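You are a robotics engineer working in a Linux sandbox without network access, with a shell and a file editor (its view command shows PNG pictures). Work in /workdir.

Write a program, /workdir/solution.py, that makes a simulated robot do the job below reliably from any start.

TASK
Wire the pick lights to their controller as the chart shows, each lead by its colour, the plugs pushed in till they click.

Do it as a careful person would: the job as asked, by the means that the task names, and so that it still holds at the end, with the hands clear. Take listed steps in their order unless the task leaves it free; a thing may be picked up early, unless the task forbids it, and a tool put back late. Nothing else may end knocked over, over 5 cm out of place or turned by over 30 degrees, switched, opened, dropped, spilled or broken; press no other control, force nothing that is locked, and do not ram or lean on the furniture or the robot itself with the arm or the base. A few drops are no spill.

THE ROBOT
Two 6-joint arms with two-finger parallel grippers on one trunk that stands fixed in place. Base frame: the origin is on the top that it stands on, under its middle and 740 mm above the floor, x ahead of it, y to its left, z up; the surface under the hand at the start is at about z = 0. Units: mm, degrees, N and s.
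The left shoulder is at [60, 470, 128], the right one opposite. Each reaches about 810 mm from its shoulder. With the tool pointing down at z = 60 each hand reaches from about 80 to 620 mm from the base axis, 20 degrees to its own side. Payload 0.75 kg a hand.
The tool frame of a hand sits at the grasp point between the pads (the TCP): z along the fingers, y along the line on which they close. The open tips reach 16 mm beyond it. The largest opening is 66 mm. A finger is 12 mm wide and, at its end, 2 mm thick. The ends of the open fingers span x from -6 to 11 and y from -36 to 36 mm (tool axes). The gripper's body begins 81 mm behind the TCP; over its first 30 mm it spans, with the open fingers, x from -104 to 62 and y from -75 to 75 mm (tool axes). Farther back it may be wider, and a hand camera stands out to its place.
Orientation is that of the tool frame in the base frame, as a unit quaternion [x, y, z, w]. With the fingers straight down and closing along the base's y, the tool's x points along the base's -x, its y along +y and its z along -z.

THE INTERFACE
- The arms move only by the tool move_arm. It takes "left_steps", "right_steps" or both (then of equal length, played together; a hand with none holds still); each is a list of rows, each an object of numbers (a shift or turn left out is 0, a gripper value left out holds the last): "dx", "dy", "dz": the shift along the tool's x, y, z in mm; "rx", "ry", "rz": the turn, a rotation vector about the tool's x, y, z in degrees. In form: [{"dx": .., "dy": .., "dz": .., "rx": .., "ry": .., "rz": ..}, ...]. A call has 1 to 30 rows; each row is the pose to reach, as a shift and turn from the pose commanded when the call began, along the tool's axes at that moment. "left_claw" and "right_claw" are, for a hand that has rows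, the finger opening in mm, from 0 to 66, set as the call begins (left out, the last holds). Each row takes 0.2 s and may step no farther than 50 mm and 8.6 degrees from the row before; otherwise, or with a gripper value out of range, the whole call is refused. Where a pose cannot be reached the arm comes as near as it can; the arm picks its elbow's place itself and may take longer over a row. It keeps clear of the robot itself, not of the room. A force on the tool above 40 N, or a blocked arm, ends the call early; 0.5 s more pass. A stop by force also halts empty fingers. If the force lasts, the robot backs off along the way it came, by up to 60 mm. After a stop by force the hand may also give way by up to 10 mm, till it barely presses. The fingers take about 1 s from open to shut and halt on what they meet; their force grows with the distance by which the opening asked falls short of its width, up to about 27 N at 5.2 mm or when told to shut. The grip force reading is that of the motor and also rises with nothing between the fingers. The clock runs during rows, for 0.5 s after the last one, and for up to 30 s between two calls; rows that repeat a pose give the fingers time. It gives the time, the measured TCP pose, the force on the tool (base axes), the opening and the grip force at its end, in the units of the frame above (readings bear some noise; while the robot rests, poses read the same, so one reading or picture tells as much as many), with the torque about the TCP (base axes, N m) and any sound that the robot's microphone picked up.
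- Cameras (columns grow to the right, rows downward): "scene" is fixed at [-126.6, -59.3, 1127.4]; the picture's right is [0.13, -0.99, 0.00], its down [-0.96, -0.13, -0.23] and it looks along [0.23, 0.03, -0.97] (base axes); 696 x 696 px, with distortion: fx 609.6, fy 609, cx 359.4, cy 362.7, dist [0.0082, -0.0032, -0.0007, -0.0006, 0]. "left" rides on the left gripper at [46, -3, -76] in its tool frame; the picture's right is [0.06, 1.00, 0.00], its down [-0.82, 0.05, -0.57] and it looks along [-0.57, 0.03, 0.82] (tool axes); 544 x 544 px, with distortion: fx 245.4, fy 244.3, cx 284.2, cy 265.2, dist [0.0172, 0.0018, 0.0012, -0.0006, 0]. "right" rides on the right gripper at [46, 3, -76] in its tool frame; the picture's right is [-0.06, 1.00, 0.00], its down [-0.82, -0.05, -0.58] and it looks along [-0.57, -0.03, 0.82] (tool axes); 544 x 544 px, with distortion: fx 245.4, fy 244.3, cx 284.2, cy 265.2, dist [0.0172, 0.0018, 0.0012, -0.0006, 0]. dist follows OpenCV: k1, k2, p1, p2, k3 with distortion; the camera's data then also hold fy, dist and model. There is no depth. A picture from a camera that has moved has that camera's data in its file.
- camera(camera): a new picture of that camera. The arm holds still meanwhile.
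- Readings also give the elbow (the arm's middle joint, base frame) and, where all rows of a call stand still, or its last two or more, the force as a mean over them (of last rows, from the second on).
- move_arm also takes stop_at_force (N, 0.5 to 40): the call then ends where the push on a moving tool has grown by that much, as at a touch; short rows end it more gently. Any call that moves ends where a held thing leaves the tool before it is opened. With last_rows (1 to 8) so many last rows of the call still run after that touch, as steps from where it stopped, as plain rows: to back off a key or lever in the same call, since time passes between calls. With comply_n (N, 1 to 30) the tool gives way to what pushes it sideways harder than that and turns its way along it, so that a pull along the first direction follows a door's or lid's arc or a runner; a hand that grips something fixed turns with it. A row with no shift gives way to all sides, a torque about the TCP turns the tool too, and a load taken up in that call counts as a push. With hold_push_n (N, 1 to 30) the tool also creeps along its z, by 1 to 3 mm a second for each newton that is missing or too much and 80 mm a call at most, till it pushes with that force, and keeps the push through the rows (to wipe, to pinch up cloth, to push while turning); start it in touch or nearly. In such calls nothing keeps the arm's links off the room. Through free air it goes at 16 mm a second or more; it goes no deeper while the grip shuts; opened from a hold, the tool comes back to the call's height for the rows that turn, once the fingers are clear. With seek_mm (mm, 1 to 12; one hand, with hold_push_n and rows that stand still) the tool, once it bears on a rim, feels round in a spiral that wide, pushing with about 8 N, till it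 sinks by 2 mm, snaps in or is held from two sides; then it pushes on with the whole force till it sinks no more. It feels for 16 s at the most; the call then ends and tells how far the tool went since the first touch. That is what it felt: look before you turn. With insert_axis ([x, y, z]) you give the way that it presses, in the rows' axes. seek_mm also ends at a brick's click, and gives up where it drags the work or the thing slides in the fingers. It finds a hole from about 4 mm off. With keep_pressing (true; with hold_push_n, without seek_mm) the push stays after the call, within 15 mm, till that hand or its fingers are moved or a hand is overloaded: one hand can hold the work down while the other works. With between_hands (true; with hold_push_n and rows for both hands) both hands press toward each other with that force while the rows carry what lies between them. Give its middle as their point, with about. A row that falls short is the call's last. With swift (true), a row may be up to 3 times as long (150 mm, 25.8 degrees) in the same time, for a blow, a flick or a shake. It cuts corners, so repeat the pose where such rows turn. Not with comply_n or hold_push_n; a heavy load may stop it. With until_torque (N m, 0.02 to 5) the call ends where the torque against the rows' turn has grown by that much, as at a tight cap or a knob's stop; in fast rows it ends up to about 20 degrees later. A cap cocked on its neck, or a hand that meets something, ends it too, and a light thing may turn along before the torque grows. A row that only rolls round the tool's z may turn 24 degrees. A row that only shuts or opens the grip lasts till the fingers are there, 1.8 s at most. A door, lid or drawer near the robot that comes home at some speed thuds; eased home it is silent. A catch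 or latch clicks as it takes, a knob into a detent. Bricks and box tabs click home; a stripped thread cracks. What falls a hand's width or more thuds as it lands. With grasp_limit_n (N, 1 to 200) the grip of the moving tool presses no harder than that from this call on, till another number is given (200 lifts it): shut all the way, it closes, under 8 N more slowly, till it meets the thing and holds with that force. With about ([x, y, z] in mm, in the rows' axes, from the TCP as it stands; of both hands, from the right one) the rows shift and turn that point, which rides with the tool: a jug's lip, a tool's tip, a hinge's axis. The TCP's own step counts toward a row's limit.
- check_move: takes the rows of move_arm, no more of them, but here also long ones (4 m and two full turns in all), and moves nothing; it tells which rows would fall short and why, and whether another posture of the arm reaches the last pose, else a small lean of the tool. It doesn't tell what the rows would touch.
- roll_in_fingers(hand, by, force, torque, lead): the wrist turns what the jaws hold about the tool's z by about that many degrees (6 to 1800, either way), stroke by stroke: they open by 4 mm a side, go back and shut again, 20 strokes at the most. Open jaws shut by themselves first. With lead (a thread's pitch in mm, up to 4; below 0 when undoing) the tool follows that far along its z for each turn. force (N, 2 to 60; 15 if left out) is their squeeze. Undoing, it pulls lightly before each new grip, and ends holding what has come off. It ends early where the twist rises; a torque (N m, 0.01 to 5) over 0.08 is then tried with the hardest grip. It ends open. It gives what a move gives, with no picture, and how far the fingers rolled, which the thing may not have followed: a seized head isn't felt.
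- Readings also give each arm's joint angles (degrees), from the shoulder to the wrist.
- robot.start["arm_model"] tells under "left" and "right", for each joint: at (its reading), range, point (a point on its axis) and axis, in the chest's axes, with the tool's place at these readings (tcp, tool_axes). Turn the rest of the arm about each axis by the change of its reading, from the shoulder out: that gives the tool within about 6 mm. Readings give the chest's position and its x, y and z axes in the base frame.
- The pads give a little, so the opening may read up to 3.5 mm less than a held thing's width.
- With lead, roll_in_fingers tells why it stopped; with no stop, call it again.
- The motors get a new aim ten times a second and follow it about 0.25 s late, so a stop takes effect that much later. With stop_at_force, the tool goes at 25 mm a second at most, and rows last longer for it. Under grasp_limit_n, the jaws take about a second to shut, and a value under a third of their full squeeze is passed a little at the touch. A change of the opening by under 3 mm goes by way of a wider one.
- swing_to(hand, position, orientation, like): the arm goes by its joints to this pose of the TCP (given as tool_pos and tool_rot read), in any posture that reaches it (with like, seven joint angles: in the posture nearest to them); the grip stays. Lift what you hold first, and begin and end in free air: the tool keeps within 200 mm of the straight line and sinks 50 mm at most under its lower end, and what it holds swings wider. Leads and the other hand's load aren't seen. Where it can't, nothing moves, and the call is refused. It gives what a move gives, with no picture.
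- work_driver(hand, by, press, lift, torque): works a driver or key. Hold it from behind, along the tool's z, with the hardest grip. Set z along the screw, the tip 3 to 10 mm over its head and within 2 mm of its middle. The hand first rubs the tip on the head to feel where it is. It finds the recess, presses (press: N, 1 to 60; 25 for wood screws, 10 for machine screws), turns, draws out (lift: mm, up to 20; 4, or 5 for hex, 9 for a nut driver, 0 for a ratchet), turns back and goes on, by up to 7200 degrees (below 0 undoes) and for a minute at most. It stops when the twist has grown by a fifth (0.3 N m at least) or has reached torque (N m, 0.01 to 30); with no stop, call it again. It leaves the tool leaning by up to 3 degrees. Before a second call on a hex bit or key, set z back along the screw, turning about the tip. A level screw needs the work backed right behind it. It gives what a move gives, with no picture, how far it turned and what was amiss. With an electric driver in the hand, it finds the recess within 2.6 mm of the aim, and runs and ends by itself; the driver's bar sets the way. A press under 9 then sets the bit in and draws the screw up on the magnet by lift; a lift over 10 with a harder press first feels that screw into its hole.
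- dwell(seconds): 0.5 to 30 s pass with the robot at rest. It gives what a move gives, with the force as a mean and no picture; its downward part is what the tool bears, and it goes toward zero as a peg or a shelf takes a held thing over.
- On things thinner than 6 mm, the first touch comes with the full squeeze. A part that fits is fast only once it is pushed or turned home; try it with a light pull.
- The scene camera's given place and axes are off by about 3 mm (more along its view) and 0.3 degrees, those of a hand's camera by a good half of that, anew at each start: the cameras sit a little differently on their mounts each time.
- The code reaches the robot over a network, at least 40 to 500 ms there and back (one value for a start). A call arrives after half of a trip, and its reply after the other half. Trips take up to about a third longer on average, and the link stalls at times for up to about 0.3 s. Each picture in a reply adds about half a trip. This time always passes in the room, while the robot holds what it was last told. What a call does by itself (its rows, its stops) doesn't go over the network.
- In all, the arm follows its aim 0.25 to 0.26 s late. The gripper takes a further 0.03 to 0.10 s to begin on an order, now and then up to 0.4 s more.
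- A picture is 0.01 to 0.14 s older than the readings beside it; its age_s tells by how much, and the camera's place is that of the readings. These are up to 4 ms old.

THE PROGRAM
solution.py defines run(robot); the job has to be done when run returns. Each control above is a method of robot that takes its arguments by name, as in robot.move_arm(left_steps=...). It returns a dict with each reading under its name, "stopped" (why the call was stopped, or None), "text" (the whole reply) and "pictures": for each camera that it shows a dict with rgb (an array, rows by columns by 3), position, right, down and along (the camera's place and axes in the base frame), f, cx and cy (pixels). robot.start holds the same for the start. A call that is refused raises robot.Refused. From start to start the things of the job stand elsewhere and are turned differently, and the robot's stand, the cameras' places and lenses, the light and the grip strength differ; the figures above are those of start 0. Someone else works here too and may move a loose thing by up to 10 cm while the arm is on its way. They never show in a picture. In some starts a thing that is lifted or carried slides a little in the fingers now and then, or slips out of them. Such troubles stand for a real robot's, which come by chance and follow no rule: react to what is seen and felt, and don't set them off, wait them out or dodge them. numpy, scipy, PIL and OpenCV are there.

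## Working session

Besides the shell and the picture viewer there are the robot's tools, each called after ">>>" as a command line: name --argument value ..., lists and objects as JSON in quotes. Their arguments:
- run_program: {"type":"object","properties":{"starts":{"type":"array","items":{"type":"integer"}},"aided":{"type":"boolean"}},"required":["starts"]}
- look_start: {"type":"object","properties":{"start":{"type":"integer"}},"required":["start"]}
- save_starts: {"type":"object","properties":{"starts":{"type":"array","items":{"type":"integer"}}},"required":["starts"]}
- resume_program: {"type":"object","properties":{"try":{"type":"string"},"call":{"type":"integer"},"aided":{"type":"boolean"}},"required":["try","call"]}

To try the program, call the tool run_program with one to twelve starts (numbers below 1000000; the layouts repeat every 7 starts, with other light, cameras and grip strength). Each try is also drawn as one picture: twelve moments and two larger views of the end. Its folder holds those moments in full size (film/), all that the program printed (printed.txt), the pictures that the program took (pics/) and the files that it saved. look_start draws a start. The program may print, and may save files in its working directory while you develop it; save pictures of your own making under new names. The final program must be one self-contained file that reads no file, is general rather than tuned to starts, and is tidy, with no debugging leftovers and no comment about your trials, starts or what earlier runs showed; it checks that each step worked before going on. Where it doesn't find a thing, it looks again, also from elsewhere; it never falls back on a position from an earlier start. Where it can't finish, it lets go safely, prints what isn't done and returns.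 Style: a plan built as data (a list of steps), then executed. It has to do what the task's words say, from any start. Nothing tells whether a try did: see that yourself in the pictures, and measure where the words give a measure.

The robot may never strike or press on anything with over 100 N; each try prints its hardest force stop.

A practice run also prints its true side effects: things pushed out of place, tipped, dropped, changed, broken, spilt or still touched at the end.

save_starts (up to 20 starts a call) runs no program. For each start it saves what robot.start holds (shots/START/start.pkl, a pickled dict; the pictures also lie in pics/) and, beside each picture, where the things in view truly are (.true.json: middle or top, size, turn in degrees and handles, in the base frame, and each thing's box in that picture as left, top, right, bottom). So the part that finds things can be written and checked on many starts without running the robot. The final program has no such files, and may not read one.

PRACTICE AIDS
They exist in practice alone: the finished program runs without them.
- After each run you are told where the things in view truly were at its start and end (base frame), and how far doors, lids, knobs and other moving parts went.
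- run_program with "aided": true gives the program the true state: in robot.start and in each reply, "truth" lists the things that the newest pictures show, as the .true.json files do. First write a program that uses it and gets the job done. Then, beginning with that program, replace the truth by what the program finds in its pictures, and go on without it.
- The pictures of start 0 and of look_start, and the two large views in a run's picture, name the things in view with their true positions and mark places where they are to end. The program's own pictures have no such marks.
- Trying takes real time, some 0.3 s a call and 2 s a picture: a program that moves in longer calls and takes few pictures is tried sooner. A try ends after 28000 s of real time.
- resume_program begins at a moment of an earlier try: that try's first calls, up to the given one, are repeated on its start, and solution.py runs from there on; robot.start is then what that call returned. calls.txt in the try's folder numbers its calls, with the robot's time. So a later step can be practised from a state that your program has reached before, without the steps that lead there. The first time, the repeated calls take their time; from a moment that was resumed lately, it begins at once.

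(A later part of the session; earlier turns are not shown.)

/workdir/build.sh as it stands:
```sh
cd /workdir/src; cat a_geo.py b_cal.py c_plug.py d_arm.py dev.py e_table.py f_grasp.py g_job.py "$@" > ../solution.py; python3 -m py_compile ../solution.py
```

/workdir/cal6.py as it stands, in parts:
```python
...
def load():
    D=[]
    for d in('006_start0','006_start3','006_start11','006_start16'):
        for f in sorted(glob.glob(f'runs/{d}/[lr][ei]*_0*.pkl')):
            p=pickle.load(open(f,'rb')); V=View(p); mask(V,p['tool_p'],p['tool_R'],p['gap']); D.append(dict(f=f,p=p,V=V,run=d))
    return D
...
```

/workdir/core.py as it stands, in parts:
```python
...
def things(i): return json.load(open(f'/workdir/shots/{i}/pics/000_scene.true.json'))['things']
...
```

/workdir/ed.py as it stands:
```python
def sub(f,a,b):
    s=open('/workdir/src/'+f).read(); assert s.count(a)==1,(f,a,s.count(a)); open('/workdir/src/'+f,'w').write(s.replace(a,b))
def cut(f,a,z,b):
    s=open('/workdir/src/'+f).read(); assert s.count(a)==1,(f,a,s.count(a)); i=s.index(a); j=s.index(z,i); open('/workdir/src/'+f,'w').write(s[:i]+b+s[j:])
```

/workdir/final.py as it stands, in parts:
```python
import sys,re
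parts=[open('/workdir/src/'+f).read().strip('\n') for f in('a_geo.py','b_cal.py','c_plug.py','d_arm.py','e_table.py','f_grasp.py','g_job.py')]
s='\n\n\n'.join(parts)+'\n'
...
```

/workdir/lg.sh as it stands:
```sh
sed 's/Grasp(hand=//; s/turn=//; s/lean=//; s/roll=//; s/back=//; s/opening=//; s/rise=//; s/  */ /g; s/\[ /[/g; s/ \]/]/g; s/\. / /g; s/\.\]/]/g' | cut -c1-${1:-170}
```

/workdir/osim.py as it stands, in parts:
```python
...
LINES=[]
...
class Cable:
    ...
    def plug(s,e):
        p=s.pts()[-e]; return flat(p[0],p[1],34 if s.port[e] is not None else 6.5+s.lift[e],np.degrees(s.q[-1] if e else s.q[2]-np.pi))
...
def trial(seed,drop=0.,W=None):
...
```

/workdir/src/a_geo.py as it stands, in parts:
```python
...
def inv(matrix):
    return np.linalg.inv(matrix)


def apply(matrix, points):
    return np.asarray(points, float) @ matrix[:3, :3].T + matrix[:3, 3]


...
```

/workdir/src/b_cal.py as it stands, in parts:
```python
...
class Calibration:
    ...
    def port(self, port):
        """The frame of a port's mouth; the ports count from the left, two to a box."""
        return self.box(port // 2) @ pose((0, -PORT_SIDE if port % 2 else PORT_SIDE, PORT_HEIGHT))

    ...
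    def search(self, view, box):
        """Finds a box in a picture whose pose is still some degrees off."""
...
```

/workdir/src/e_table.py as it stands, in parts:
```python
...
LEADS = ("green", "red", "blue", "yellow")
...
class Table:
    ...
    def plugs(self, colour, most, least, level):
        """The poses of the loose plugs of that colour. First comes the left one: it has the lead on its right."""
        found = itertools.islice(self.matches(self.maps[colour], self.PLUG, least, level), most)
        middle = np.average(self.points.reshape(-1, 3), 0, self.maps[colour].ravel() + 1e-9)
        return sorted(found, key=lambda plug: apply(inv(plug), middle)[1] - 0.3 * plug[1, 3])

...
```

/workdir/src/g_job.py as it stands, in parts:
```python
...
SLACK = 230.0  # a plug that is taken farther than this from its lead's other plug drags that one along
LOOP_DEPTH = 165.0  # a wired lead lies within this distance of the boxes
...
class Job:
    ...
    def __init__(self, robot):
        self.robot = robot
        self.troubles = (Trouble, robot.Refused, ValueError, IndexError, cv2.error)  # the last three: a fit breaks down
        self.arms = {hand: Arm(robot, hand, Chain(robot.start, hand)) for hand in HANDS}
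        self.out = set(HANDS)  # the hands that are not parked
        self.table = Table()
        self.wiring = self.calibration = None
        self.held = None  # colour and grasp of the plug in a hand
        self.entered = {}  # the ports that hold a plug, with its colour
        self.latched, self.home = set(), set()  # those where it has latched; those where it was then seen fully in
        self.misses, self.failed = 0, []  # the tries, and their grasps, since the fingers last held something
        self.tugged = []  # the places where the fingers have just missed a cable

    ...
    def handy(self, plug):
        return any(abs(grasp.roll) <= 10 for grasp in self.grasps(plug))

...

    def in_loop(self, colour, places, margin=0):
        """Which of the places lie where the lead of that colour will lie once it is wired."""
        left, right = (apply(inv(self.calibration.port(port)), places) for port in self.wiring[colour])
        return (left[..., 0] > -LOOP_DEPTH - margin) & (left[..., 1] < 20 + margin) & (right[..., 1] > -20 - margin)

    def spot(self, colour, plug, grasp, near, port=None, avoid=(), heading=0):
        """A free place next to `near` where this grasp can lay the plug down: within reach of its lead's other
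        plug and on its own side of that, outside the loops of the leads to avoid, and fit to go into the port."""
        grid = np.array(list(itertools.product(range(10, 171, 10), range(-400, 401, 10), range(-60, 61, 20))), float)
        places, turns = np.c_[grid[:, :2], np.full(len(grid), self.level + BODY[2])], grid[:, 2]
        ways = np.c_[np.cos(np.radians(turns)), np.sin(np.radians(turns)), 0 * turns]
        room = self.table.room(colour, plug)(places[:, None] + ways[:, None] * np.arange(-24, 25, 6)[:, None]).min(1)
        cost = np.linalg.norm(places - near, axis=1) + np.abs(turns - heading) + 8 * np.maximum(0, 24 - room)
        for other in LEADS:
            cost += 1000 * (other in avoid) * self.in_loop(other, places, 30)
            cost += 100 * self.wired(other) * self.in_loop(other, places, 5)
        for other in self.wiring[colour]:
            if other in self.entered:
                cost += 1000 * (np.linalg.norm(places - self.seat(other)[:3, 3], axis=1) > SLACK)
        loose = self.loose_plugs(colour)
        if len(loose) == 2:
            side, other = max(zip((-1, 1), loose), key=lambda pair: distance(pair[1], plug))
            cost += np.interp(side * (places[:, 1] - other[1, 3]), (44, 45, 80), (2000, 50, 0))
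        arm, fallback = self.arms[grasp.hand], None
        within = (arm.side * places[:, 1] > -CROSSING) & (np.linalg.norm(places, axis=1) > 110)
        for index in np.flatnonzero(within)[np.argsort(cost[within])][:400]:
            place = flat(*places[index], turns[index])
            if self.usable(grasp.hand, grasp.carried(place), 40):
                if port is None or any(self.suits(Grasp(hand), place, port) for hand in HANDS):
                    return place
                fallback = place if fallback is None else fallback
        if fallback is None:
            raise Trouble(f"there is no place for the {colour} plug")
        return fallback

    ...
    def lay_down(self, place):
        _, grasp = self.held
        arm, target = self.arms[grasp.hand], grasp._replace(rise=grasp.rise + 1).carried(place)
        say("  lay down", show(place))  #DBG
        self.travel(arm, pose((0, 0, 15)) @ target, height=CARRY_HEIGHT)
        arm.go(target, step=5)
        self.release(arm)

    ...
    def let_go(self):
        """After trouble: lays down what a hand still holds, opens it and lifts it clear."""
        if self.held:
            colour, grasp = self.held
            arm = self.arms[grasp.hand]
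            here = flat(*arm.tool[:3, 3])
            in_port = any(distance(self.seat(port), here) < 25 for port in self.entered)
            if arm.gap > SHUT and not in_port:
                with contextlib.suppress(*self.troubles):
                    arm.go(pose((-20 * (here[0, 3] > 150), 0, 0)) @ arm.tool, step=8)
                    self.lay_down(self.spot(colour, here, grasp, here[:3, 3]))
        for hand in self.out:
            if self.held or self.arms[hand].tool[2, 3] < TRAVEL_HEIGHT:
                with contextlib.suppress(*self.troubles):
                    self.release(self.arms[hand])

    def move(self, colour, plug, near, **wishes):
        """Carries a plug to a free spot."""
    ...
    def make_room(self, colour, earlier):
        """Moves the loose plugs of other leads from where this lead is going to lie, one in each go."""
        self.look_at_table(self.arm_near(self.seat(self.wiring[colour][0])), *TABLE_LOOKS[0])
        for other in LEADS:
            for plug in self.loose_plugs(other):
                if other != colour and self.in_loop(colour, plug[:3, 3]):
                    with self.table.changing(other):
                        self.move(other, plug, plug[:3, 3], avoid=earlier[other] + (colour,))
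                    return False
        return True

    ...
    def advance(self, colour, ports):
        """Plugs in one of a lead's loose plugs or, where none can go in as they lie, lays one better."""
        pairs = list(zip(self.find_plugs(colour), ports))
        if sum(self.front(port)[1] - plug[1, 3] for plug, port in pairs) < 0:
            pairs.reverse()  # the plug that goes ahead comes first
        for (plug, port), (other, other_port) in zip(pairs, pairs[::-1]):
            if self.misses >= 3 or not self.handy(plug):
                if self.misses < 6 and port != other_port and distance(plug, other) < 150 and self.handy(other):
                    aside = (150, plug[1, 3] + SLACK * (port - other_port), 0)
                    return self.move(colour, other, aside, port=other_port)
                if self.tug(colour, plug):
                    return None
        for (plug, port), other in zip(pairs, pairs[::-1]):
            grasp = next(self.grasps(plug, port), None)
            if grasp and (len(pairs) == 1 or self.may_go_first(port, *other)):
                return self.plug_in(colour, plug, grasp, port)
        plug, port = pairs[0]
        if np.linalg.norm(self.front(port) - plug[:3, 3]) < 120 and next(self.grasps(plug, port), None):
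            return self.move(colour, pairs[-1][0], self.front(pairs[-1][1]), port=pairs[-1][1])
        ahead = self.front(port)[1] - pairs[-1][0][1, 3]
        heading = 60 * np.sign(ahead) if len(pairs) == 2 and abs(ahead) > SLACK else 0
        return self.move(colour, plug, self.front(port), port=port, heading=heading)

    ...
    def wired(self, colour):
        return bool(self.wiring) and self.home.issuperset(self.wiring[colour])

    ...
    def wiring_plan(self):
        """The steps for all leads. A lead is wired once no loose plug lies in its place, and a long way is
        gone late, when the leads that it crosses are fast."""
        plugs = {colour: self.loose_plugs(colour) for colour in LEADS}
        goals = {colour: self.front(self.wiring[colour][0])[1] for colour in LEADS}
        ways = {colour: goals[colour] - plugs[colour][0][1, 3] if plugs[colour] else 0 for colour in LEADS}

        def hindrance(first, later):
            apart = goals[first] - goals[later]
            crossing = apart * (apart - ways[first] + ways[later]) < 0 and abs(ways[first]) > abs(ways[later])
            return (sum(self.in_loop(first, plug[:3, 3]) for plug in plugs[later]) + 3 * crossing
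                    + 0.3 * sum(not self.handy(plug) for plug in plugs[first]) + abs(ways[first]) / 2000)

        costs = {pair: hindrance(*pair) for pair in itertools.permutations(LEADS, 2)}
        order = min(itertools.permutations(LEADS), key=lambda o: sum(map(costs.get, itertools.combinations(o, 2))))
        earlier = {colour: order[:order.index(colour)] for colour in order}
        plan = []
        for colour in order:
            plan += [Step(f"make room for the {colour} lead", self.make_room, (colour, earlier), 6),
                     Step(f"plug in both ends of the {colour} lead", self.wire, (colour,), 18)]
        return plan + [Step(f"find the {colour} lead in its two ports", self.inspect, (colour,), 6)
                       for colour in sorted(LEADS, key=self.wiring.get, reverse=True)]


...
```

View /workdir/v/s.png

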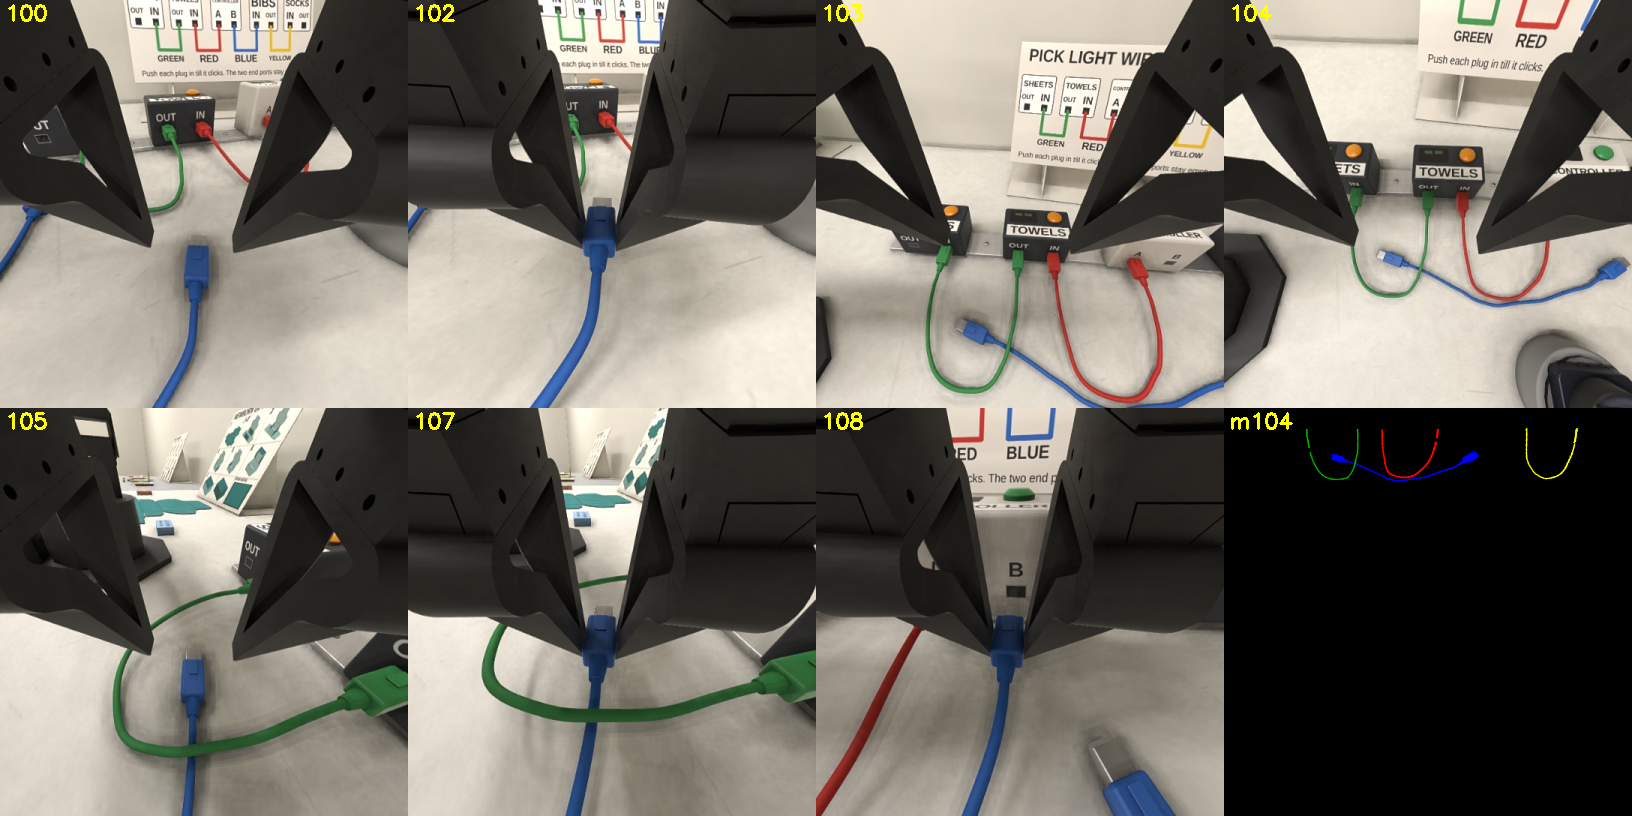

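```bash
cd /workdir; cp -r src src_bak_1950; python3 - <<'E'
from ed import *
f='g_job.py'
cut(f,"    def in_loop(self, colour, places, margin=0):","    def spot(",'''    def in_way(self, colour, places, other, margin=0):
        """At which of the places a plug is in the way of another lead's loop: where that lies once it is wired,
        or beyond it, from where the plug's cable would be drawn under it."""
        left, right = (apply(inv(self.calibration.port(port)), places) for port in self.wiring[other])
        within = (left[..., 1] < 20 + margin, right[..., 1] > -20 - margin)
        return (left[..., 0] > -LOOP_DEPTH - margin) & within[self.wiring[colour] > self.wiring[other]]

''')
sub(f,"avoid=(), heading=0):","avoid=(), heading=0, apart=45):")
sub(f,'''        for other in LEADS:
            cost += 1000 * (other in avoid) * self.in_loop(other, places, 30)
            cost += 100 * self.wired(other) * self.in_loop(other, places, 5)
''','''        for other in LEADS:
            cost += 1000 * (other in avoid) * self.in_way(colour, places, other, 30)
            cost += 100 * self.wired(other) * self.in_way(colour, places, other, 5)
        for before in self.laid[colour]:
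            cost += 60 * (np.linalg.norm(places - before[:3, 3], axis=1) < 30)
''')
sub(f,"(44, 45, 80), (2000, 50, 0))","(apart - 1, apart, apart + 35), (2000, 50, 0))")
sub(f,"        self.tugged = []  # the places","        self.laid = {colour: [] for colour in LEADS}  # where plugs were laid down: a second go tries elsewhere\n        self.tugged = []  # the places")
sub(f,"        _, grasp = self.held\n","        colour, grasp = self.held\n        self.laid[colour].append(place)\n")
sub(f,"self.in_loop(colour, plug[:3, 3]):","self.in_way(other, plug[:3, 3], colour):")
sub(f,"return self.move(colour, other, aside, port=other_port)","return self.move(colour, other, aside, port=other_port, apart=SLACK - 40)")
cut(f,"        def hindrance(first, later):","        costs = {",'''        def crosses(colour, other):
            apart = goals[colour] - goals[other]
            return apart * (apart - ways[colour] + ways[other]) < 0 and abs(ways[colour]) > abs(ways[other])

        def hindrance(first, later):
            return (sum(self.in_way(later, plug[:3, 3], first) for plug in plugs[later]) + 3 * crosses(first, later)
                    + 0.7 * any(crosses(first, other) for other in LEADS)
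                    + 0.3 * sum(not self.handy(plug) for plug in plugs[first]) + abs(ways[first]) / 2000)

''')
E
grep -n "in_loop" src/*.py osim.py; grep -n "wiring" src/b_cal.py | head; cat osim.py; cat osum.sh
```

```text
"""offline planner test: planar cables, ideal arms"""
import os; os.environ['OMP_NUM_THREADS']='1'; os.environ['OPENBLAS_NUM_THREADS']='1'
import core; from core import *
import copy
cv2.setNumThreads(1)
LINES=[]
def say(*a): LINES.append(' '.join(map(str,a)))
for n in('note','keep','keepmap','limit','summary'): setattr(core,n,lambda *a:None)
core.say=say; core.print=say
START=pickle.load(open('shots/0/start.pkl','rb'))
PAR=dict(K=17000,rest=0.,plug=4,lifted=5)
L=np.r_[24,np.full(18,16.6),24]; N=len(L)
class Cable:
    def __init__(s,mid,h):
        t=np.cumsum(L)-L/2; arc=141.; a=(L.sum()-arc)/2
        s.q=np.r_[mid+45*np.array([-np.sin(h),np.cos(h)]),h+np.pi+np.pi*np.clip((t-a)/arc,0,1)]
        s.q0=s.q.copy(); s.pin=[None,None]; s.port=[None,None]; s.lift=[0,0]; s.grab=None
    def pts(s,q=None):
        q=s.q if q is None else q
        return q[:2]+np.vstack([[0,0],np.cumsum(L[:,None]*np.c_[np.cos(q[2:]),np.sin(q[2:])],0)])
    def plug(s,e):
        p=s.pts()[-e]; return flat(p[0],p[1],34 if s.port[e] is not None else 6.5+s.lift[e],np.degrees(s.q[-1] if e else s.q[2]-np.pi))
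    def twist(s,first):  # turning of the cable beyond that of a plain U, given wrapped headings
        hs=[heading_of(s.plug(e)) for e in(0,1)]
        return round((np.degrees(s.q[-1]-s.q[2])-(hs[1]-hs[0])-(180 if first==0 else -180))/360)
    def relax(s,n=8):
        p0=s.pts(); mu=np.r_[PAR['plug'],np.ones(N-1),PAR['plug']]*1.0
        for e in(0,1):
            if s.pin[e] is not None: m=int(round(PAR['lifted']*min(1.2,(max(s.lift[e],0)/50)**.4)))+1; mu[slice(-m,None) if e else slice(0,m)]=0.05
        D=np.c_[np.zeros((N-1,2)),np.diff(np.eye(N),axis=0)]; K=PAR['K']/16.6
        for it in range(n):
            q=s.q; p=s.pts(); J=np.zeros((N+1,2,N+2)); J[:,0,0]=J[:,1,1]=1
            tri=np.tri(N+1,N,-1); J[:,0,2:]=tri*(-L*np.sin(q[2:])); J[:,1,2:]=tri*(L*np.cos(q[2:]))
            d=p-p0; w=mu/(np.linalg.norm(d,axis=1)+(3,1,.3,.1)[min(it,3)]); r=d.copy()
            for e in(0,1):
                if s.pin[e] is not None: w[-e]=300; r[-e]=p[-e]-s.pin[e][:2]
            if s.grab is not None: i=s.grab[0]; w[i]=300; r[i]=p[i]-s.grab[1]
            H=np.einsum('i,ija,ijb->ab',w,J,J)+K*D.T@D; g=np.einsum('i,ija,ij->a',w,J,r)+K*D.T@(D@(q-PAR['rest']*s.q0))
            for c,R in(((0,0),55),((60,470),80),((60,-470),80)):
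                v=p-c; dist=np.linalg.norm(v,axis=1)
                for i in np.flatnonzero(dist<R): j=v[i]/dist[i]@J[i]; H+=30*np.outer(j,j); g+=30*j*(dist[i]-R)
            for i in np.flatnonzero(p[:,0]>232): j=J[i,0]; H+=30*np.outer(j,j); g+=30*j*(p[i,0]-232)
            for e in(0,1):
                if s.pin[e] is not None:
                    k=-1 if e else 2; a=q[k]-(0 if e else np.pi)-s.pin[e][2]; H[k,k]+=1e6; g[k]+=1e6*((a+np.pi)%(2*np.pi)-np.pi)
            if s.grab is not None: k=2+s.grab[0]; H[k,k]+=3e3; g[k]+=3e3*(q[k]-s.grab[2])
            dq=-np.linalg.solve(H+np.diag(np.r_[0,0,np.full(N,300.)]),g); s.q=q+dq/max(1,np.abs(dq[2:]).max()/0.25)
NOM=dict(red=(150,-120),green=(150,100),blue=(90,210),yellow=(90,-240))
def layout(rng):
    W={}
    for c in LEADS:
        while 1:
            k=Cable(NOM[c]+rng.uniform(-1,1,2)*(80,110),np.radians(rng.uniform(-40,40))); p=k.pts()
            nose=np.array([apply(k.plug(e),(x,0,0))[:2] for e in(0,1) for x in(27,10,-10)])
            if nose[:,0].max()>236 or np.linalg.norm(np.r_[p,nose],axis=1).min()<57 or min(np.linalg.norm(np.r_[p,nose]-(60,y),axis=1).min() for y in(470,-470))<85: continue
            if all(np.linalg.norm(nose[:,None]-o.pts(),axis=2).min()>14 and np.linalg.norm(p[:,None]-o.nose,axis=2).min()>14 and np.linalg.norm(nose[:,None]-o.nose,axis=2).min()>22 for o in W.values()): break
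        k.nose=nose; W[c]=k
    return W
class Rob:
    start=START
    class Refused(Exception): pass
BASE={h:lv(next(f for f in sorted(glob.glob('runs/029_start200/v*.pkl')) if pickle.load(open(f,'rb')).get('hand')==h)) for h in HANDS}
def trial(seed,drop=0.,W=None):
    rng=np.random.default_rng(seed); PAR.update(dict(zip(('K','rest','plug','lifted'),[(35000,1,16,7),(17000,1,2,7),(70000,1,6,9),(17000,0,6,5),(100000,1,12,9)][seed%5]))); LINES.clear(); W=W or layout(rng); job=Job(Rob()); S=dict(held=None,min=dict(mast=99,base=99,rail=99),tension=0,shots=[],picks=0,tugs=0)
    job.wiring={c:(2*i+1,2*i+2) for i,c in enumerate(LEADS)}
    job.calibration=Calibration({h:a.chain for h,a in job.arms.items()},np.array([[278,274],[278,114],[278,-56],[278,-226],[278,-386.]]))
    job.calibration.add=lambda *a,**k:True; job.calibration.sightings=[Sighting(0,0,0,0)]
    def let(arm):
        k,e,_=S['held']; S['held']=None; k.lift[e]=0
        if k.port[e] is None: k.pin[e]=None; k.relax(); k.relax()
    def send(arm,commands,claw):
        if claw is not None:
            if claw>15 and S['held'] and arm.gap<15.5: let(arm)
            if claw>15 and S.get('cable'): k=S.pop('cable'); k.grab=None; k.relax(); k.relax()
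            if claw==0:
                tip=apply(arm.tool,FINGER_TIP)
                d,c,e=min((np.linalg.norm((apply(k.plug(e),(-8,0,0))-tip)[:2]),c,e) for c,k in W.items() for e in(0,1))
                arm.gap=15 if d<15 else 0
                if d>=15:
                    d2,c2,i=min((np.linalg.norm(p-tip[:2]),c,i) for c,k in W.items() for i,p in enumerate(k.pts()[:-1]))
                    if d2<14: arm.gap=3.3; S['cable']=W[c2]; W[c2].grab=[i,W[c2].pts()[i],W[c2].q[2+i]]; S['off']=W[c2].pts()[i]-tip[:2]; S['tugs']+=1; S['shots'].append({c:k.pts() for c,k in W.items()})
                if d<15: S['held']=W[c],e,inv(arm.tool)@W[c].plug(e); S['picks']+=1; S['shots'].append({c:k.pts() for c,k in W.items()})
            else: arm.gap=claw
        for q in commands:
            a0=arm.angles
            for t in((.5,1) if np.abs(q-a0).max()>.01 else()):
                arm.angles=a0+(q-a0)*t; T=arm.tool; m=S['min']
                for n,v in(('mast',mast_clearance(T,arm.gap)),('base',base_clearance(T,arm.gap,arm.chain.points[0]) if T[2,3]<190 else 99),('rail',rail_clearance(T,arm.gap,job.calibration.rail()))):
                    if v<m[n]:
                        m[n]=v
                        if v<-2: say('CLEAR',n,round(v),arm.hand,show(T))
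                if S.get('cable') and arm.gap==3.3: S['cable'].grab[1]=apply(T,FINGER_TIP)[:2]+S['off']; S['cable'].relax()
                if S['held'] and arm.gap==15:
                    k,e,ih=S['held']; P=T@ih
                    if k.port[e] is None:
                        k.pin[e]=np.r_[P[:2,3],np.radians(heading_of(P))]; k.lift[e]=P[2,3]-6.5; k.relax()
                        if k.port[1-e] is not None: S['tension']=max(S['tension'],np.linalg.norm(k.pin[0][:2]-k.pin[1][:2]))
                        if P[2,3]>40 and rng.random()<drop: say('DROP',show(P)); let(arm); arm.gap=0
    def press(arm,target,line,force):
        if force>0 and S['held']:
            k,e,_=S['held']; port=min(range(10),key=lambda p:np.linalg.norm(job.calibration.port(p)[:3,3]-line[:3,3]))
            send(arm,[arm.posture(job.seat(port)@inv(S['held'][2]),arm.angles)],None); k.port[e]=port; arm.clicked=True
            if None not in k.port:
                for c,o in W.items():
                    if None in o.port and any(cv2.pointPolygonTest(k.pts().astype(np.float32),tuple(map(float,p)),True)>3 for p in o.pts()): S.setdefault('under',set()).add(c+'<'+str(port))
    def look(arm):
        v=copy.copy(BASE[arm.hand]); v.tool=arm.tool; v.pose=v.tool@v.mount; v.masks={}; hide_fingers(v,v.tool,arm.gap)
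        for c,k in W.items():
            m=np.zeros(v.gray.shape,np.uint8); p=np.c_[k.pts()[1:-1],np.full(N-1,3)]
            for a,b in zip(p,p[1:]):
                z=v.local(np.array([a,b]))[:,2]
                if z.min()>20: cv2.line(m,*map(tuple,v.project(np.array([a,b])).round().astype(int).tolist()),1,max(1,int(4.5*245/z.mean())))
            for e in(0,1): m|=plug_patch(v,k.plug(e),-0.5)
            v.masks[c]=m.astype(np.float32)
        return v
    def fit(views,colour,guess,spread):
        P=min((W[colour].plug(e) for e in(0,1)),key=lambda P:np.linalg.norm(P[:3,3]-guess[:3,3]))
        d=difference(P,guess)
        if S['held'] and np.linalg.norm(d[:3])<15: return Fit(guess,.8)
        return Fit(P,.8) if np.linalg.norm(d[:3])<15 and np.linalg.norm(d[3:])<35 else Fit(guess,.1)
    Arm.send,Arm.press,Arm.look,core.fit_plug=send,press,look,fit; core.JOINT_LAG=np.zeros(6)
    for h in HANDS: job.park(h)
    S['min']=dict(mast=99,base=99,rail=99); LINES.clear()
    for h in HANDS[::-1]: job.look_at_table(job.arms[h],*TABLE_LOOKS[0])
    undone=carry_out(job,job.wiring_plan()); undone+=carry_out(job,[Step('park',job.park,(h,),3) for h in HANDS])
    ok=all(sorted(p if p is not None else -1 for p in k.port)==list(job.wiring[c]) for c,k in W.items())
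    tw={c:k.twist(int(k.port[0]>k.port[1])) for c,k in W.items() if None not in k.port}; tw={c:t for c,t in tw.items() if t}
    S['shots'].append({c:k.pts() for c,k in W.items()})
    os.makedirs('os',exist_ok=True); open(f'os/{seed}.txt','w').write('\n'.join(LINES)); pickle.dump(S['shots'],open(f'os/{seed}.pkl','wb'))
    tr=[l[9:70] for l in LINES if l.startswith('TROUBLE')]
    print(seed,'ok' if ok else 'FAIL','picks',S['picks'],'span %.0f'%S['tension'],'tugs',S['tugs'],*(['TWIST',tw] if tw else[]),*(['UNDER',S['under']] if 'under' in S else[]),''.join(l.split()[-2][0] for l in LINES if l.startswith('STEP plug')),*['CLEAR %s %.0f'%x for x in S['min'].items() if x[1]<dict(mast=-2,base=-10.5,rail=-16.5)[x[0]]],*(['troubles',len(tr),set(tr)] if tr else[]),flush=True)
def draw(seeds,last=16):
    rows=[]
    for seed in seeds:
        ims=[]; seed,first,n=(seed.split(':')+['0',last])[:3] if seed.count(':')!=1 else seed.split(':')+[5]
        for i,sh in list(enumerate(pickle.load(open(f'os/{seed}.pkl','rb'))))[int(first):int(first)+int(n)]:
            im=np.full((150,300,3),30,np.uint8); px=lambda p:np.round(np.c_[150-p[:,1]/3,95-p[:,0]/3]).astype(np.int32)
            cv2.circle(im,(150,95),17,(120,120,120),-1); cv2.line(im,(0,16),(300,16),(120,120,120)); cv2.rectangle(im,(0,0),(299,149),(70,70,70))
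            for c,p in sh.items():
                col=dict(green=(0,200,0),red=(255,60,60),blue=(80,120,255),yellow=(255,255,0))[c]; q=px(p); cv2.polylines(im,[q],0,col,1,16)
                cv2.circle(im,tuple(q[0].tolist()),3,col,-1); cv2.circle(im,tuple(q[-1].tolist()),3,col,1)
            cv2.putText(im,f'{seed}:{i}',(2,145),0,0.4,(255,255,255)); ims.append(im)
        while len(ims)%5: ims.append(ims[0]*0)
        rows+=[np.hstack(ims[i:i+5]) for i in range(0,len(ims),5)]
    save('s',np.vstack(rows))
if __name__=='__main__':
    if sys.argv[1]=='draw': draw(sys.argv[2:],int(os.environ.get('LAST',20)))
    else:
        for seed in eval(sys.argv[1]):
            t=time.time(); trial(seed,float(os.environ.get('DROP',0)))
cat o0.txt o1.txt | sort -n > o.txt; echo "ok $(grep -c ' ok ' o.txt) of $(wc -l < o.txt)"; awk '{p+=$4;t+=$8;if($6>s)s=$6}END{print "picks",p/NR,"tugs",t/NR,"span",s}' o.txt; grep "FAIL\|UNDER\|TWIST\|CLEAR\|troubles\|Error\|tugs [3-9]\|picks 1[7-9]\|picks [2-9][0-9]" o.txt | sed 's/rouble(.//g; s/the //g' | cut -c1-200
```

```bash
cd /workdir; sh build.sh; cat core.py | head -20; python3 - <<'E'
import json,glob
f=sorted(glob.glob('shots/5/pics/*scene*.true.json'))[0]; print(f); d=json.load(open(f)); print(str(d)[:900])
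E
```

```text
import glob,pickle,time,sys,json,os
from util import ld,save,sheet
exec(''.join(open('/workdir/src/'+f).read() for f in('a_geo.py','b_cal.py','c_plug.py','d_arm.py','e_table.py','f_grasp.py','g_job.py')))
np.set_printoptions(precision=1,suppress=True,linewidth=200)
def show(T): return np.r_[T[:3,3],Rotation.from_matrix(T[:3,:3]).as_euler('xyz',degrees=True)]
def things(i): return json.load(open(f'/workdir/shots/{i}/pics/000_scene.true.json'))['things']
def lv(f):
    d=pickle.load(open(f,'rb')); R=d['read_pose']
    if 'png' in d: d['rgb']=cv2.imdecode(d.pop('png'),1)
    v=View(dict(rgb=d['rgb'],position=R[:3,3],right=R[:3,0],down=R[:3,1],along=R[:3,2],f=d['focal'][0],fy=d['focal'][1],cx=d['centre'][0],cy=d['centre'][1],dist=d['dist']))
    for k,x in d.items(): setattr(v,k,x)
    if 'mount' in d:
        P=v.pose; v.pose=v.read_pose; hide_fingers(v,v.read_pose@inv(v.mount),v.gap); v.pose=P
    return v
def pic(f):
    from PIL import Image
    d=json.load(open(f[:-4]+'.json')); d['rgb']=np.array(Image.open(f).convert('RGB')); return d
say=print
shots/5/pics/000_scene.true.json
{'time_s': 0.0, 'things': [{'name': 'red lead', 'centre': [79.0, -115.0, 3.0], 'corners': [[160.0, -112.0, 7.0], [61.0, -66.0, 2.0], [30.0, -117.0, 2.0], [114.0, -189.0, 7.0]], 'top_z': 7.0, 'box': [399, 357, 473, 432]}, {'name': 'red plug', 'centre': [181.0, -124.0, 7.0], 'size': [16.0, 13.0, 51.0], 'yaw': -121.0, 'tilt': 90, 'foot_top_z': [0.0, 13.0], 'box': [428, 334, 449, 359]}, {'name': 'red plug', 'centre': [135.0, -201.0, 7.0], 'size': [16.0, 13.0, 51.0], 'yaw': -121.0, 'tilt': 90, 'foot_top_z': [0.0, 13.0], 'box': [471, 363, 491, 388]}, {'name': 'green lead', 'centre': [35.0, 101.0, 3.0], 'corners': [[120.0, 118.0, 7.0], [5.0, 136.0, 2.0], [-21.0, 92.0, 2.0], [78.0, 38.0, 7.0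]], 'top_z': 7.0, 'box': [280, 368, 343, 434]}, {'name': 'green plug', 'centre': [141.0, 107.0, 7.0], 'size': [16.0, 13.0, 51.0], 'yaw': -118.0, 'tilt': 90, 'foot_top_z': [0.0, 13.0], 'box': [298, 344, 318, 3
```

```bash
cd /workdir; cat > onat.py <<'E'
from osim import *
def natural(i,rng,shift=0):
    W={}
    for c in LEADS:
        P=[t for t in things(i) if t['name']==c+' plug']
        if len(P)<2: return None
        mid=np.mean([t['centre'][:2] for t in P],0)+rng.normal(0,3,2); W[c]=Cable(mid,np.radians(np.mean([t['yaw'] for t in P])+90+rng.normal(0,3)))
    return W
for seed in eval(sys.argv[1]):
    rng=np.random.default_rng(seed); W=None
    for i in [seed%7,seed%7+7]+[j for j in range(1000,1100) if j%7==seed%7]:
        W=natural(i,rng)
        if W: break
    trial(seed,0,W)
    print('    ',' '.join(l.split()[1][0]+'(%d,%d)'%tuple(map(float,l.split('[')[1].split()[:2])) if l.startswith('  pick') else '>(%d,%d)'%tuple(map(float,l.split('[')[1].split()[:2])) for l in LINES if l.startswith(('  pick','  lay down'))))
E
(python3 onat.py "range(700,728,2)" > o0.txt 2>&1 & python3 onat.py "range(701,728,2)" > o1.txt 2>&1; wait); cat o0.txt o1.txt | paste - - | awk '{print $1%7, $0}' | sort -n | cut -c3-330
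```

```text
700 ok picks 10 span 230 tugs 0 ygrb	     y(57,-232) y(89,-147) g(194,133) g(147,55) r(213,-24) r(164,-99) b(50,177) >(140,-100) b(72,229) >(170,-30) b(143,-100) b(176,-28)
707 ok picks 10 span 225 tugs 0 ygrb	     y(62,-235) y(96,-145) g(194,124) g(143,60) r(209,-27) r(158,-97) b(48,175) >(140,-100) b(93,204) >(160,-30) b(203,-67) b(164,-22)
714 ok picks 9 span 230 tugs 0 ygrb	     y(63,-238) y(83,-151) g(198,135) g(144,64) r(216,-27) r(156,-93) b(59,169) >(140,-100) b(84,207) b(195,-96)
721 ok picks 11 span 258 tugs 0 ygrb	     y(59,-240) y(78,-118) b(72,264) >(40,260) g(204,132) g(149,61) r(207,-25) r(159,-105) b(48,175) >(140,-100) b(50,222) >(160,-30) b(156,-90) b(206,-22)
701 ok picks 14 span 272 tugs 1 TWIST {'blue': 1} gryb	     b(171,274) >(20,320) b(141,198) >(40,230) g(167,96) g(125,18) r(200,-181) >(140,100) r(167,-222) r(162,88) y(117,-256) >(150,-110) y(113,-282) y(147,-108) b(41,238) >(140,-100) b(41,219) >(170,-40) b(161,-54) b(137,-148)
708 ok picks 14 span 270 tugs 1 gryb	     b(170,276) >(10,310) b(153,186) >(40,230) g(176,99) g(132,18) r(206,-189) >(140,100) r(170,-238) r(146,121) y(111,-255) >(150,-110) y(72,-301) y(152,-102) b(39,229) >(140,-100) b(23,226) >(150,-40) b(197,-186) b(149,-40)
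715 ok picks 14 span 272 tugs 0 gryb	     b(170,267) >(10,320) b(138,186) >(40,210) g(168,96) g(134,15) r(204,-186) >(140,100) r(180,-225) r(141,99) y(113,-250) >(150,-110) y(110,-340) y(150,-111) b(39,211) >(140,-100) b(36,223) >(150,-30) b(143,-97) b(168,-46)
722 ok picks 14 span 236 tugs 0 gryb	     b(168,270) >(20,320) b(129,198) >(40,210) g(170,99) g(132,55) r(212,-186) >(140,100) r(141,99) r(168,-103) y(119,-255) >(150,-120) y(101,-342) y(147,-129) b(42,208) >(140,-100) b(75,208) >(160,-30) b(201,-66) b(164,-22)
702 ok picks 15 span 219 tugs 0 ygrb troubles 1 {'rouble("the blue plug is out of this hand\'s reach")'}	     y(132,-322) >(170,-300) y(168,-300) y(153,-214) b(180,291) >(40,310) b(159,214) >(40,210) g(194,145) g(165,67) r(110,-36) >(140,90) r(137,82) r(165,-103) b(42,208) >(140,-100) b(81,207) b(195,-75) b(195,-75) >(150,-30)
709 ok picks 13 span 212 tugs 0 ygrb	     y(129,-321) y(144,-220) b(171,282) >(40,310) b(155,198) >(40,200) g(192,145) g(170,66) r(110,-34) >(120,110) r(131,123) r(182,-96) b(38,199) >(140,-100) b(77,207) >(160,-30) b(206,-85) b(165,-27)
716 ok picks 13 span 271 tugs 1 ygrb	     y(135,-237) y(125,-292) b(173,285) >(40,310) b(167,199) >(40,220) g(200,148) g(173,54) r(110,-40) >(140,90) r(137,82) r(132,-142) b(42,226) >(140,-100) b(47,222) >(160,-30) b(158,-91) b(204,-22)
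723 ok picks 14 span 278 tugs 0 ygrb	     y(141,-319) >(170,-310) y(170,-309) y(132,-223) b(185,286) >(10,310) b(174,195) >(40,230) g(200,142) g(167,57) r(119,-36) >(140,90) r(135,82) r(123,-147) b(41,228) >(140,-100) b(23,225) >(150,-30) b(195,-184) b(152,-25)
703 ok picks 12 span 275 tugs 0 ygrb	     y(113,-294) y(71,-208) >(140,-230) y(140,-229) b(77,181) >(40,200) g(209,103) g(150,34) b(102,91) >(40,120) r(147,-72) r(177,-159) b(42,120) >(140,-100) b(33,214) b(143,-105)
710 ok picks 11 span 264 tugs 0 ygrb	     y(107,-295) y(75,-211) b(72,186) >(40,200) g(209,100) g(146,36) b(93,100) >(40,120) r(143,-69) r(174,-145) b(39,118) >(140,-100) b(42,207) b(146,-100)
717 ok picks 12 span 227 tugs 0 ygrb	     y(122,-294) y(78,-201) b(74,187) >(40,200) g(212,102) g(146,57) b(89,100) >(40,120) r(149,-67) r(165,-103) b(41,118) >(140,-100) b(62,210) b(206,-58) >(140,-170) b(144,-183)
724 ok picks 12 span 230 tugs 0 ygrb	     y(116,-294) y(83,-204) >(140,-230) y(146,-223) g(207,100) g(143,55) b(89,96) >(30,110) r(149,-76) r(164,-106) b(32,111) >(140,-100) b(98,202) >(160,-30) b(203,-88) b(164,-22)
704 ok picks 11 span 237 tugs 0 ygrb	     y(80,-244) y(42,-340) >(170,-300) y(173,-301) g(116,153) g(104,67) r(146,-28) r(179,-97) b(15,157) >(140,-100) b(39,213) >(160,-30) b(210,-79) b(165,-25)
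711 ok picks 11 span 256 tugs 1 ygrb	     y(72,-241) y(-16,-291) >(170,-300) y(171,-307) g(114,153) g(93,49) r(140,-24) r(164,-118) b(21,157) >(140,-100) b(17,213) >(160,-30) b(221,-76) b(165,-15)
718 ok picks 11 span 247 tugs 0 ygrb	     y(83,-244) y(32,-337) >(170,-300) y(167,-298) g(119,157) g(105,57) r(138,-21) r(179,-117) b(18,150) >(140,-100) b(6,222) >(150,-30) b(216,-177) b(150,-27)
725 ok picks 10 span 245 tugs 0 ygrb	     y(38,-316) y(89,-228) g(119,150) g(99,58) r(144,-25) r(174,-115) b(23,148) >(140,-100) b(20,213) >(150,-30) b(195,-129) b(152,-27)
705 ok picks 13 span 274 tugs 0 gryb	     g(144,103) g(101,27) r(183,-121) >(140,100) r(135,-201) r(141,99) y(93,-255) >(150,-110) y(152,-109) y(101,-346) >(170,-300) y(173,-301) b(69,147) >(140,-100) b(60,220) >(160,-30) b(144,-102) b(174,-30)
712 ok picks 12 span 250 tugs 0 gryb	     g(135,106) g(96,57) r(183,-121) >(140,100) r(134,-189) r(212,79) y(98,-244) >(150,-100) y(96,-325) y(141,-121) b(69,147) >(140,-100) b(77,207) >(160,-30) b(203,-66) b(164,-22)
719 ok picks 12 span 247 tugs 0 gryb	     g(147,108) g(107,57) r(185,-127) >(140,100) r(129,-190) r(203,99) y(96,-249) >(150,-110) y(96,-334) y(146,-121) b(63,150) >(140,-100) b(66,210) >(160,-30) b(206,-85) b(164,-27)
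726 ok picks 12 span 237 tugs 2 TWIST {'blue': 1} gryb	     g(141,97) g(141,82) r(183,-120) >(140,100) r(128,-199) r(147,87) y(95,-255) >(150,-110) y(110,-283) y(147,-108) b(62,145) >(140,-100) b(53,220) >(170,-40) b(161,-54) b(122,-153)
706 ok picks 12 span 274 tugs 1 gryb	     g(197,64) g(158,7) r(96,-94) >(140,100) r(138,-201) r(149,87) y(131,-255) >(150,-110) y(125,-280) y(147,-106) b(59,180) >(140,-100) b(11,211) >(170,-40) b(219,-76) b(174,-28)
713 ok picks 12 span 296 tugs 1 gryb	     g(189,61) g(162,-19) r(93,-99) >(140,100) r(141,-195) r(141,100) y(128,-256) >(150,-120) y(96,-307) y(152,-109) b(53,169) >(140,-100) b(-4,216) >(150,-40) b(218,-178) b(152,-36)
720 ok picks 12 span 281 tugs 0 gryb	     g(192,61) g(168,-4) r(95,-100) >(140,100) r(131,-184) r(140,97) y(134,-256) >(150,-110) y(125,-346) y(150,-111) b(63,175) >(140,-100) b(17,213) >(150,-30) b(194,-129) b(152,-27)
727 ok picks 12 span 228 tugs 0 gryb	     g(200,63) g(164,57) r(92,-100) >(140,100) r(140,99) r(149,-106) y(129,-259) >(150,-120) y(117,-337) y(147,-129) b(60,175) >(140,-100) b(41,210) >(160,-30) b(209,-49) b(164,-15)
```

```bash
cd /workdir; cat > seq.py <<'E'
import sys,glob,re
for pat in sys.argv[1:]:
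  for d in sorted(glob.glob('/workdir/runs/'+pat+'*')):
    out=[]
    for l in open(d+'/log.txt'):
        n=lambda:[float(x) for x in l.split('[')[1].split(']')[0].split()]
        if l.startswith('  pick'):
            v=n(); m=re.search(r"hand='(.).*turn=(\S+), lean=(\S+), roll=(\S+),",l); x='' if m.groups()[1:]==('0','15','0') else '{%s}'%','.join(m.groups()[1:]).replace('0,15,','r')
            out.append(l.split()[1][0]+'(%d,%d,%d)'%(v[0],v[1],v[5])+x)
        elif l.startswith('  lay down'): out[-1:]=[(out[-1] if out else '')+'>(%d,%d)'%tuple(n()[:2])]
        elif l.startswith('  tug'): out.append('TUG')
        elif l.startswith('TROUBLE'): out.append('DROP' if 'INJ' in l else '!!'+l[16:60].strip())
        elif l.startswith('   touch') and out: out[-1]+='*'
    print(d[-3:] if 0 else d.split('start')[1],' '.join(out[:26]))
E
python3 seq.py 032 037_start15[2-8] | cut -c1-520
```

```text
140 y(60,-240,-20) g(146,57,-30)>(146,57) TUG TUG y(59,-250,10)* y(107,-201,50)* g(200,129,-30)** g(150,70,-60)* r(212,-28,-40){0,25,0} DROP r(209,4,-30)** r(158,-97,-60)** b(35,225,-20)>(140,-100) b(86,190,70)>(170,20) b(138,-97,-20)* b(159,33,40) DROP b(192,-48,20)**
141 g(132,13,-20){0,6,0}>(132,13) TUG TUG b(164,277,-10)>(170,330) b(140,187,-20)>(30,190) g(194,85,-50)* g(140,52,-70)* r(206,-184,0)>(140,100) r(171,-202,-60)* r(134,82,30)* y(119,1,70){0,25,0}* y(108,-318,-40){0,25,0}>(140,-290) y(147,-292,-10)* b(35,190,-20)>(140,-100) b(75,217,90){r10}>(170,10) b(132,-97,0)* b(171,19,30) DROP b(188,-22,20)*
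142 r(110,-39,10){0,-5,0}>(110,-39) g(167,60,-20)>(167,60) TUG y(132,-231,0)* y(131,-324,-30){r-10}* b(174,285,0)>(170,330) b(171,196,0)>(10,190) DROP g(195,145,-20)* g(167,70,-50)* r(113,-39,40){r10}* r(158,-102,-60)* b(47,189,-20)>(140,-100) b(72,202,80){r10}>(170,20) b(132,-100,-10)* b(162,37,40)*
143 y(68,-220,20) b(72,181,10)>(72,181) TUG y(110,-286,30){r-10} DROP y(78,-220,40)* y(168,-327,-20)>(140,-290) y(152,-294,-10)** b(80,208,0)>(40,240) b(117,147,0)>(20,160) g(126,142,-40)* g(54,87,-60)* r(141,-75,20)* r(162,-105,-60)** b(36,168,0)>(140,-100) b(63,202,90){r10} DROP b(135,-99,-10)* b(143,33,50)**
144 r(168,-114,30)>(168,-114) g(113,153,-10)>(113,153) TUG y(77,-244,-30)* y(42,-333,-80){180,-20,0}>(170,-300) y(173,-300,0)* g(98,162,-30)* g(86,87,-70)* r(138,-33,20)* r(167,-90,-50)* b(105,211,30)>(140,-100) b(63,198,90){r10}* b(149,-123,-10)*
145 b(60,237,10) y(101,-256,0) TUG TUG g(164,99,-60)* g(114,52,-80)* r(183,-123,-30)>(150,100) r(140,-193,-70)* r(149,97,20)* y(99,-265,0)>(150,-110) y(104,-330,-60){r-10}* y(150,-132,60)* b(56,198,0)>(150,-100) b(77,193,80){r10}>(170,20) b(147,-93,-20)** b(161,33,40)**
146 y(128,-258,-10) g(177,-25,-10)>(177,-25) TUG g(194,63,-10)* g(165,66,-50)* r(102,-160,20)>(150,100) r(144,90,60)* r(129,-90,-70)* y(135,-268,0)>(150,-120) y(123,-336,-50){r-10}* y(155,-136,50)* b(47,186,50)>(140,-100) b(27,195,100){r20}>(170,20) b(132,-91,-20)* b(162,34,40)*
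152 TUG TUG g(146,108,-30)* g(150,85,-50)** r(182,-121,-30)>(140,100) r(140,-196,-60)* r(140,99,30)* b(78,175,20)>(150,-100) b(74,204,90){r10}>(170,-50) b(146,-91,-10)* b(177,-51,20)** y(98,-256,0)>(150,-210) y(147,-211,0)>(150,-210) y(149,-211,0)>(150,-210) y(150,-210,0)>(150,-210) y(150,-210,0)>(150,-210) y(150,-208,0)>(150,-210) y(147,-208,0)>(150,-210) y(146,-210,0)>(150,-210) y(149,-210,0)>(150,-210) y(149,-210,0)>(150,-210) y(149,-210,0)>(150,-210) y(149,-210,0)>(150,-210) y(149,-208,0)>(150,-210) y(147,-210,
153 TUG TUG g(194,63,-10)* g(167,57,-60)** r(98,-156,20)>(150,100) r(147,90,60)* r(135,-97,-70)* b(57,174,40)>(140,-100) b(33,192,90){r20}>(160,-50) b(138,-99,0)* b(168,-48,30)** y(125,-255,-30)>(150,-210) y(150,-208,0)>(150,-210) y(152,-210,0)>(150,-210) y(150,-210,0)>(150,-210) y(152,-208,0)>(150,-210) y(152,-210,0)>(150,-210) y(150,-208,0)>(150,-210) y(150,-210,0)>(150,-210) y(150,-208,0)>(150,-210) y(153,-210,0)>(150,-210) y(150,-210,0)>(150,-210) y(149,-210,0)>(150,-210) y(150,-210,0)>(150,-210) y(150,-208,0)>
154 TUG TUG y(62,-243,10)* y(108,-204,50)* g(200,129,-30)** g(150,64,-70)* r(212,-27,-40){0,25,0}** r(159,-97,-60)* b(39,240,-10)>(140,-100) b(86,190,70)>(160,-50) b(134,-96,-10)* b(171,-48,20)*
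155 TUG TUG b(167,277,-10)>(170,330) b(138,189,-20)>(30,190) g(191,87,-50)* g(140,55,-70)* r(206,-184,0)>(140,100) r(170,-193,-50)* r(131,84,30)* y(117,18,50){0,-5,0}>(120,-90) y(74,-276,-40)* y(119,-120,70)* b(32,190,-20)>(140,-100) b(69,210,90){r10}>(160,-50) b(128,-105,20)** b(170,-48,10)**
156 TUG TUG y(104,-300,-30)* y(143,-228,20)** b(167,285,0)>(170,330) b(171,195,0)>(10,190) g(192,147,-20)>(140,270) g(150,274,20)* g(167,67,-50)* r(123,-39,40){r10}* r(165,-90,-50)* b(11,187,-20)>(140,-100) b(132,213,70)* b(132,-112,20)*
157 TUG TUG y(96,-232,20)>(140,-290) y(135,-289,10)* y(90,-208,40)* b(77,196,0)>(30,230) g(206,103,-50){0,25,0}* g(144,58,-60)** r(143,-75,20)** r(162,-105,-60)* b(113,145,10)>(140,-100) b(56,198,90){0,6,10}>(170,-50) b(135,-106,-10)* b(176,-54,20)*
158 TUG TUG TUG y(-1,-267,-40)** y(98,-226,50)* g(119,159,-50)* g(108,85,-60)* r(137,-28,20)* r(168,-88,-50)* b(3,264,120){18r0} !!'stopped in row 6 (left hand): the force on b(6,240,0) !!'there is no place for the blue plug')>(10,240) b(8,240,0)>(140,-100) b(56,174,70)>(160,-50) b(131,-100,-30)** b(161,-54,30)*
```

```bash
cd /workdir; grep -n -B14 -A26 -m1 "TROUBLE" runs/037_start158/log.txt | grep -v match | sh lg.sh 200
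```

```text
531-482 l look_at_table [170 320 205] err [-0.2 -1.8 0.3 0.3 0 0.3] F [-3 2 -2] gap 65.6
532- view 101
535- pick blue [3.5 264 5.9 0 0 120] 'left', 180, 15, 0, 5, 30, 1)
536-486 l travel<travel [6 260 60] err [3.8 2.1 1.2 0.2 -1.2 -0.1] F [0 -0 2] gap 43.9
537- view 102
540- hover [8.3 262 4.6 1.1 0.9 158.8] 0.46
541-489 l pick [18 258 31] err [-0.7 -1.4 -0.1 0 0.1 -0.1] F [1 6 3] gap 22.3
542- view 103
543- near [8.1 262.4 6.2 0.4 0.8 158.6] 0.45 'left', 180, 15, 0, 1, 23, 1)
544-491 l go [16 257 31] err [0 0 0 -0 0 0] F [0 3 9] gap 23.3 !! stopped in row 6 (left hand): the force on the tool passed its limit at 55 N (the readings are from after the stop); the commanded pos
545:TROUBLE Trouble('stopped in row 6 (left hand): the force on the tool passed its limit at 55 N (the readings are from after the stop); the commanded pose is now the measured one')
546-493 l release [17 257 31] err [0 0 0 0 0 -0] F [1 2 2] gap 26.1
547-494 l release [17 257 56] err [-0.6 0.1 0.3 0 0.3 -0.3] F [-0 0 -4] gap 26.3
548-497 l travel<travel [135 175 205] err [0.9 -0.3 -4.8 0.5 0.1 0.1] F [-1 5 -3] gap 65.8
549- view 104
550-499 l look_at_table [135 175 205] err [0.3 0.5 2 0.1 0.1 0.2] F [-1 5 -4] gap 65.8
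551- view 105
556- pick blue [6.5 240 5.9 0 0 0] 'left', 0, 15, 0, 5, 30, 1)
557-502 l travel<travel [1 240 60] err [1.2 0.3 -1.1 -0.5 -0.9 0] F [-1 -2 3] gap 43.9
558- view 106
561- hover [9.3 239.4 5.4 -0.5 0.1 -2.9] 0.64
562-505 l pick [-20 241 32] err [-0.3 -1.3 -0.4 0 0.2 0.1] F [0 -1 3] gap 20.4
563- view 107
564- near [8.9 239.5 5.7 -1.6 -3.5 -3] 0.60 'left', 0, 15, 0, 19, 20, 1)
565-507 l pick [-10 241 18] err [0.2 -1.4 1.6 0 -0.2 -0.2] F [-1 -1 3] gap 20.4
566-509 l pick [-10 239 19] err [0 0 0 -0 -0 0] F [-3 -2 8] gap 14.8
567-510 l pick [-16 239 47] err [-0.5 -0.4 2 -0.3 0.4 -0.4] F [1 0 -3] gap 14.8
568- view 108
569- in hand [0 0.7 0.8 -0.5 -0.6 2.4] tips [-18.7 0.2 -3.7] 0.75
```

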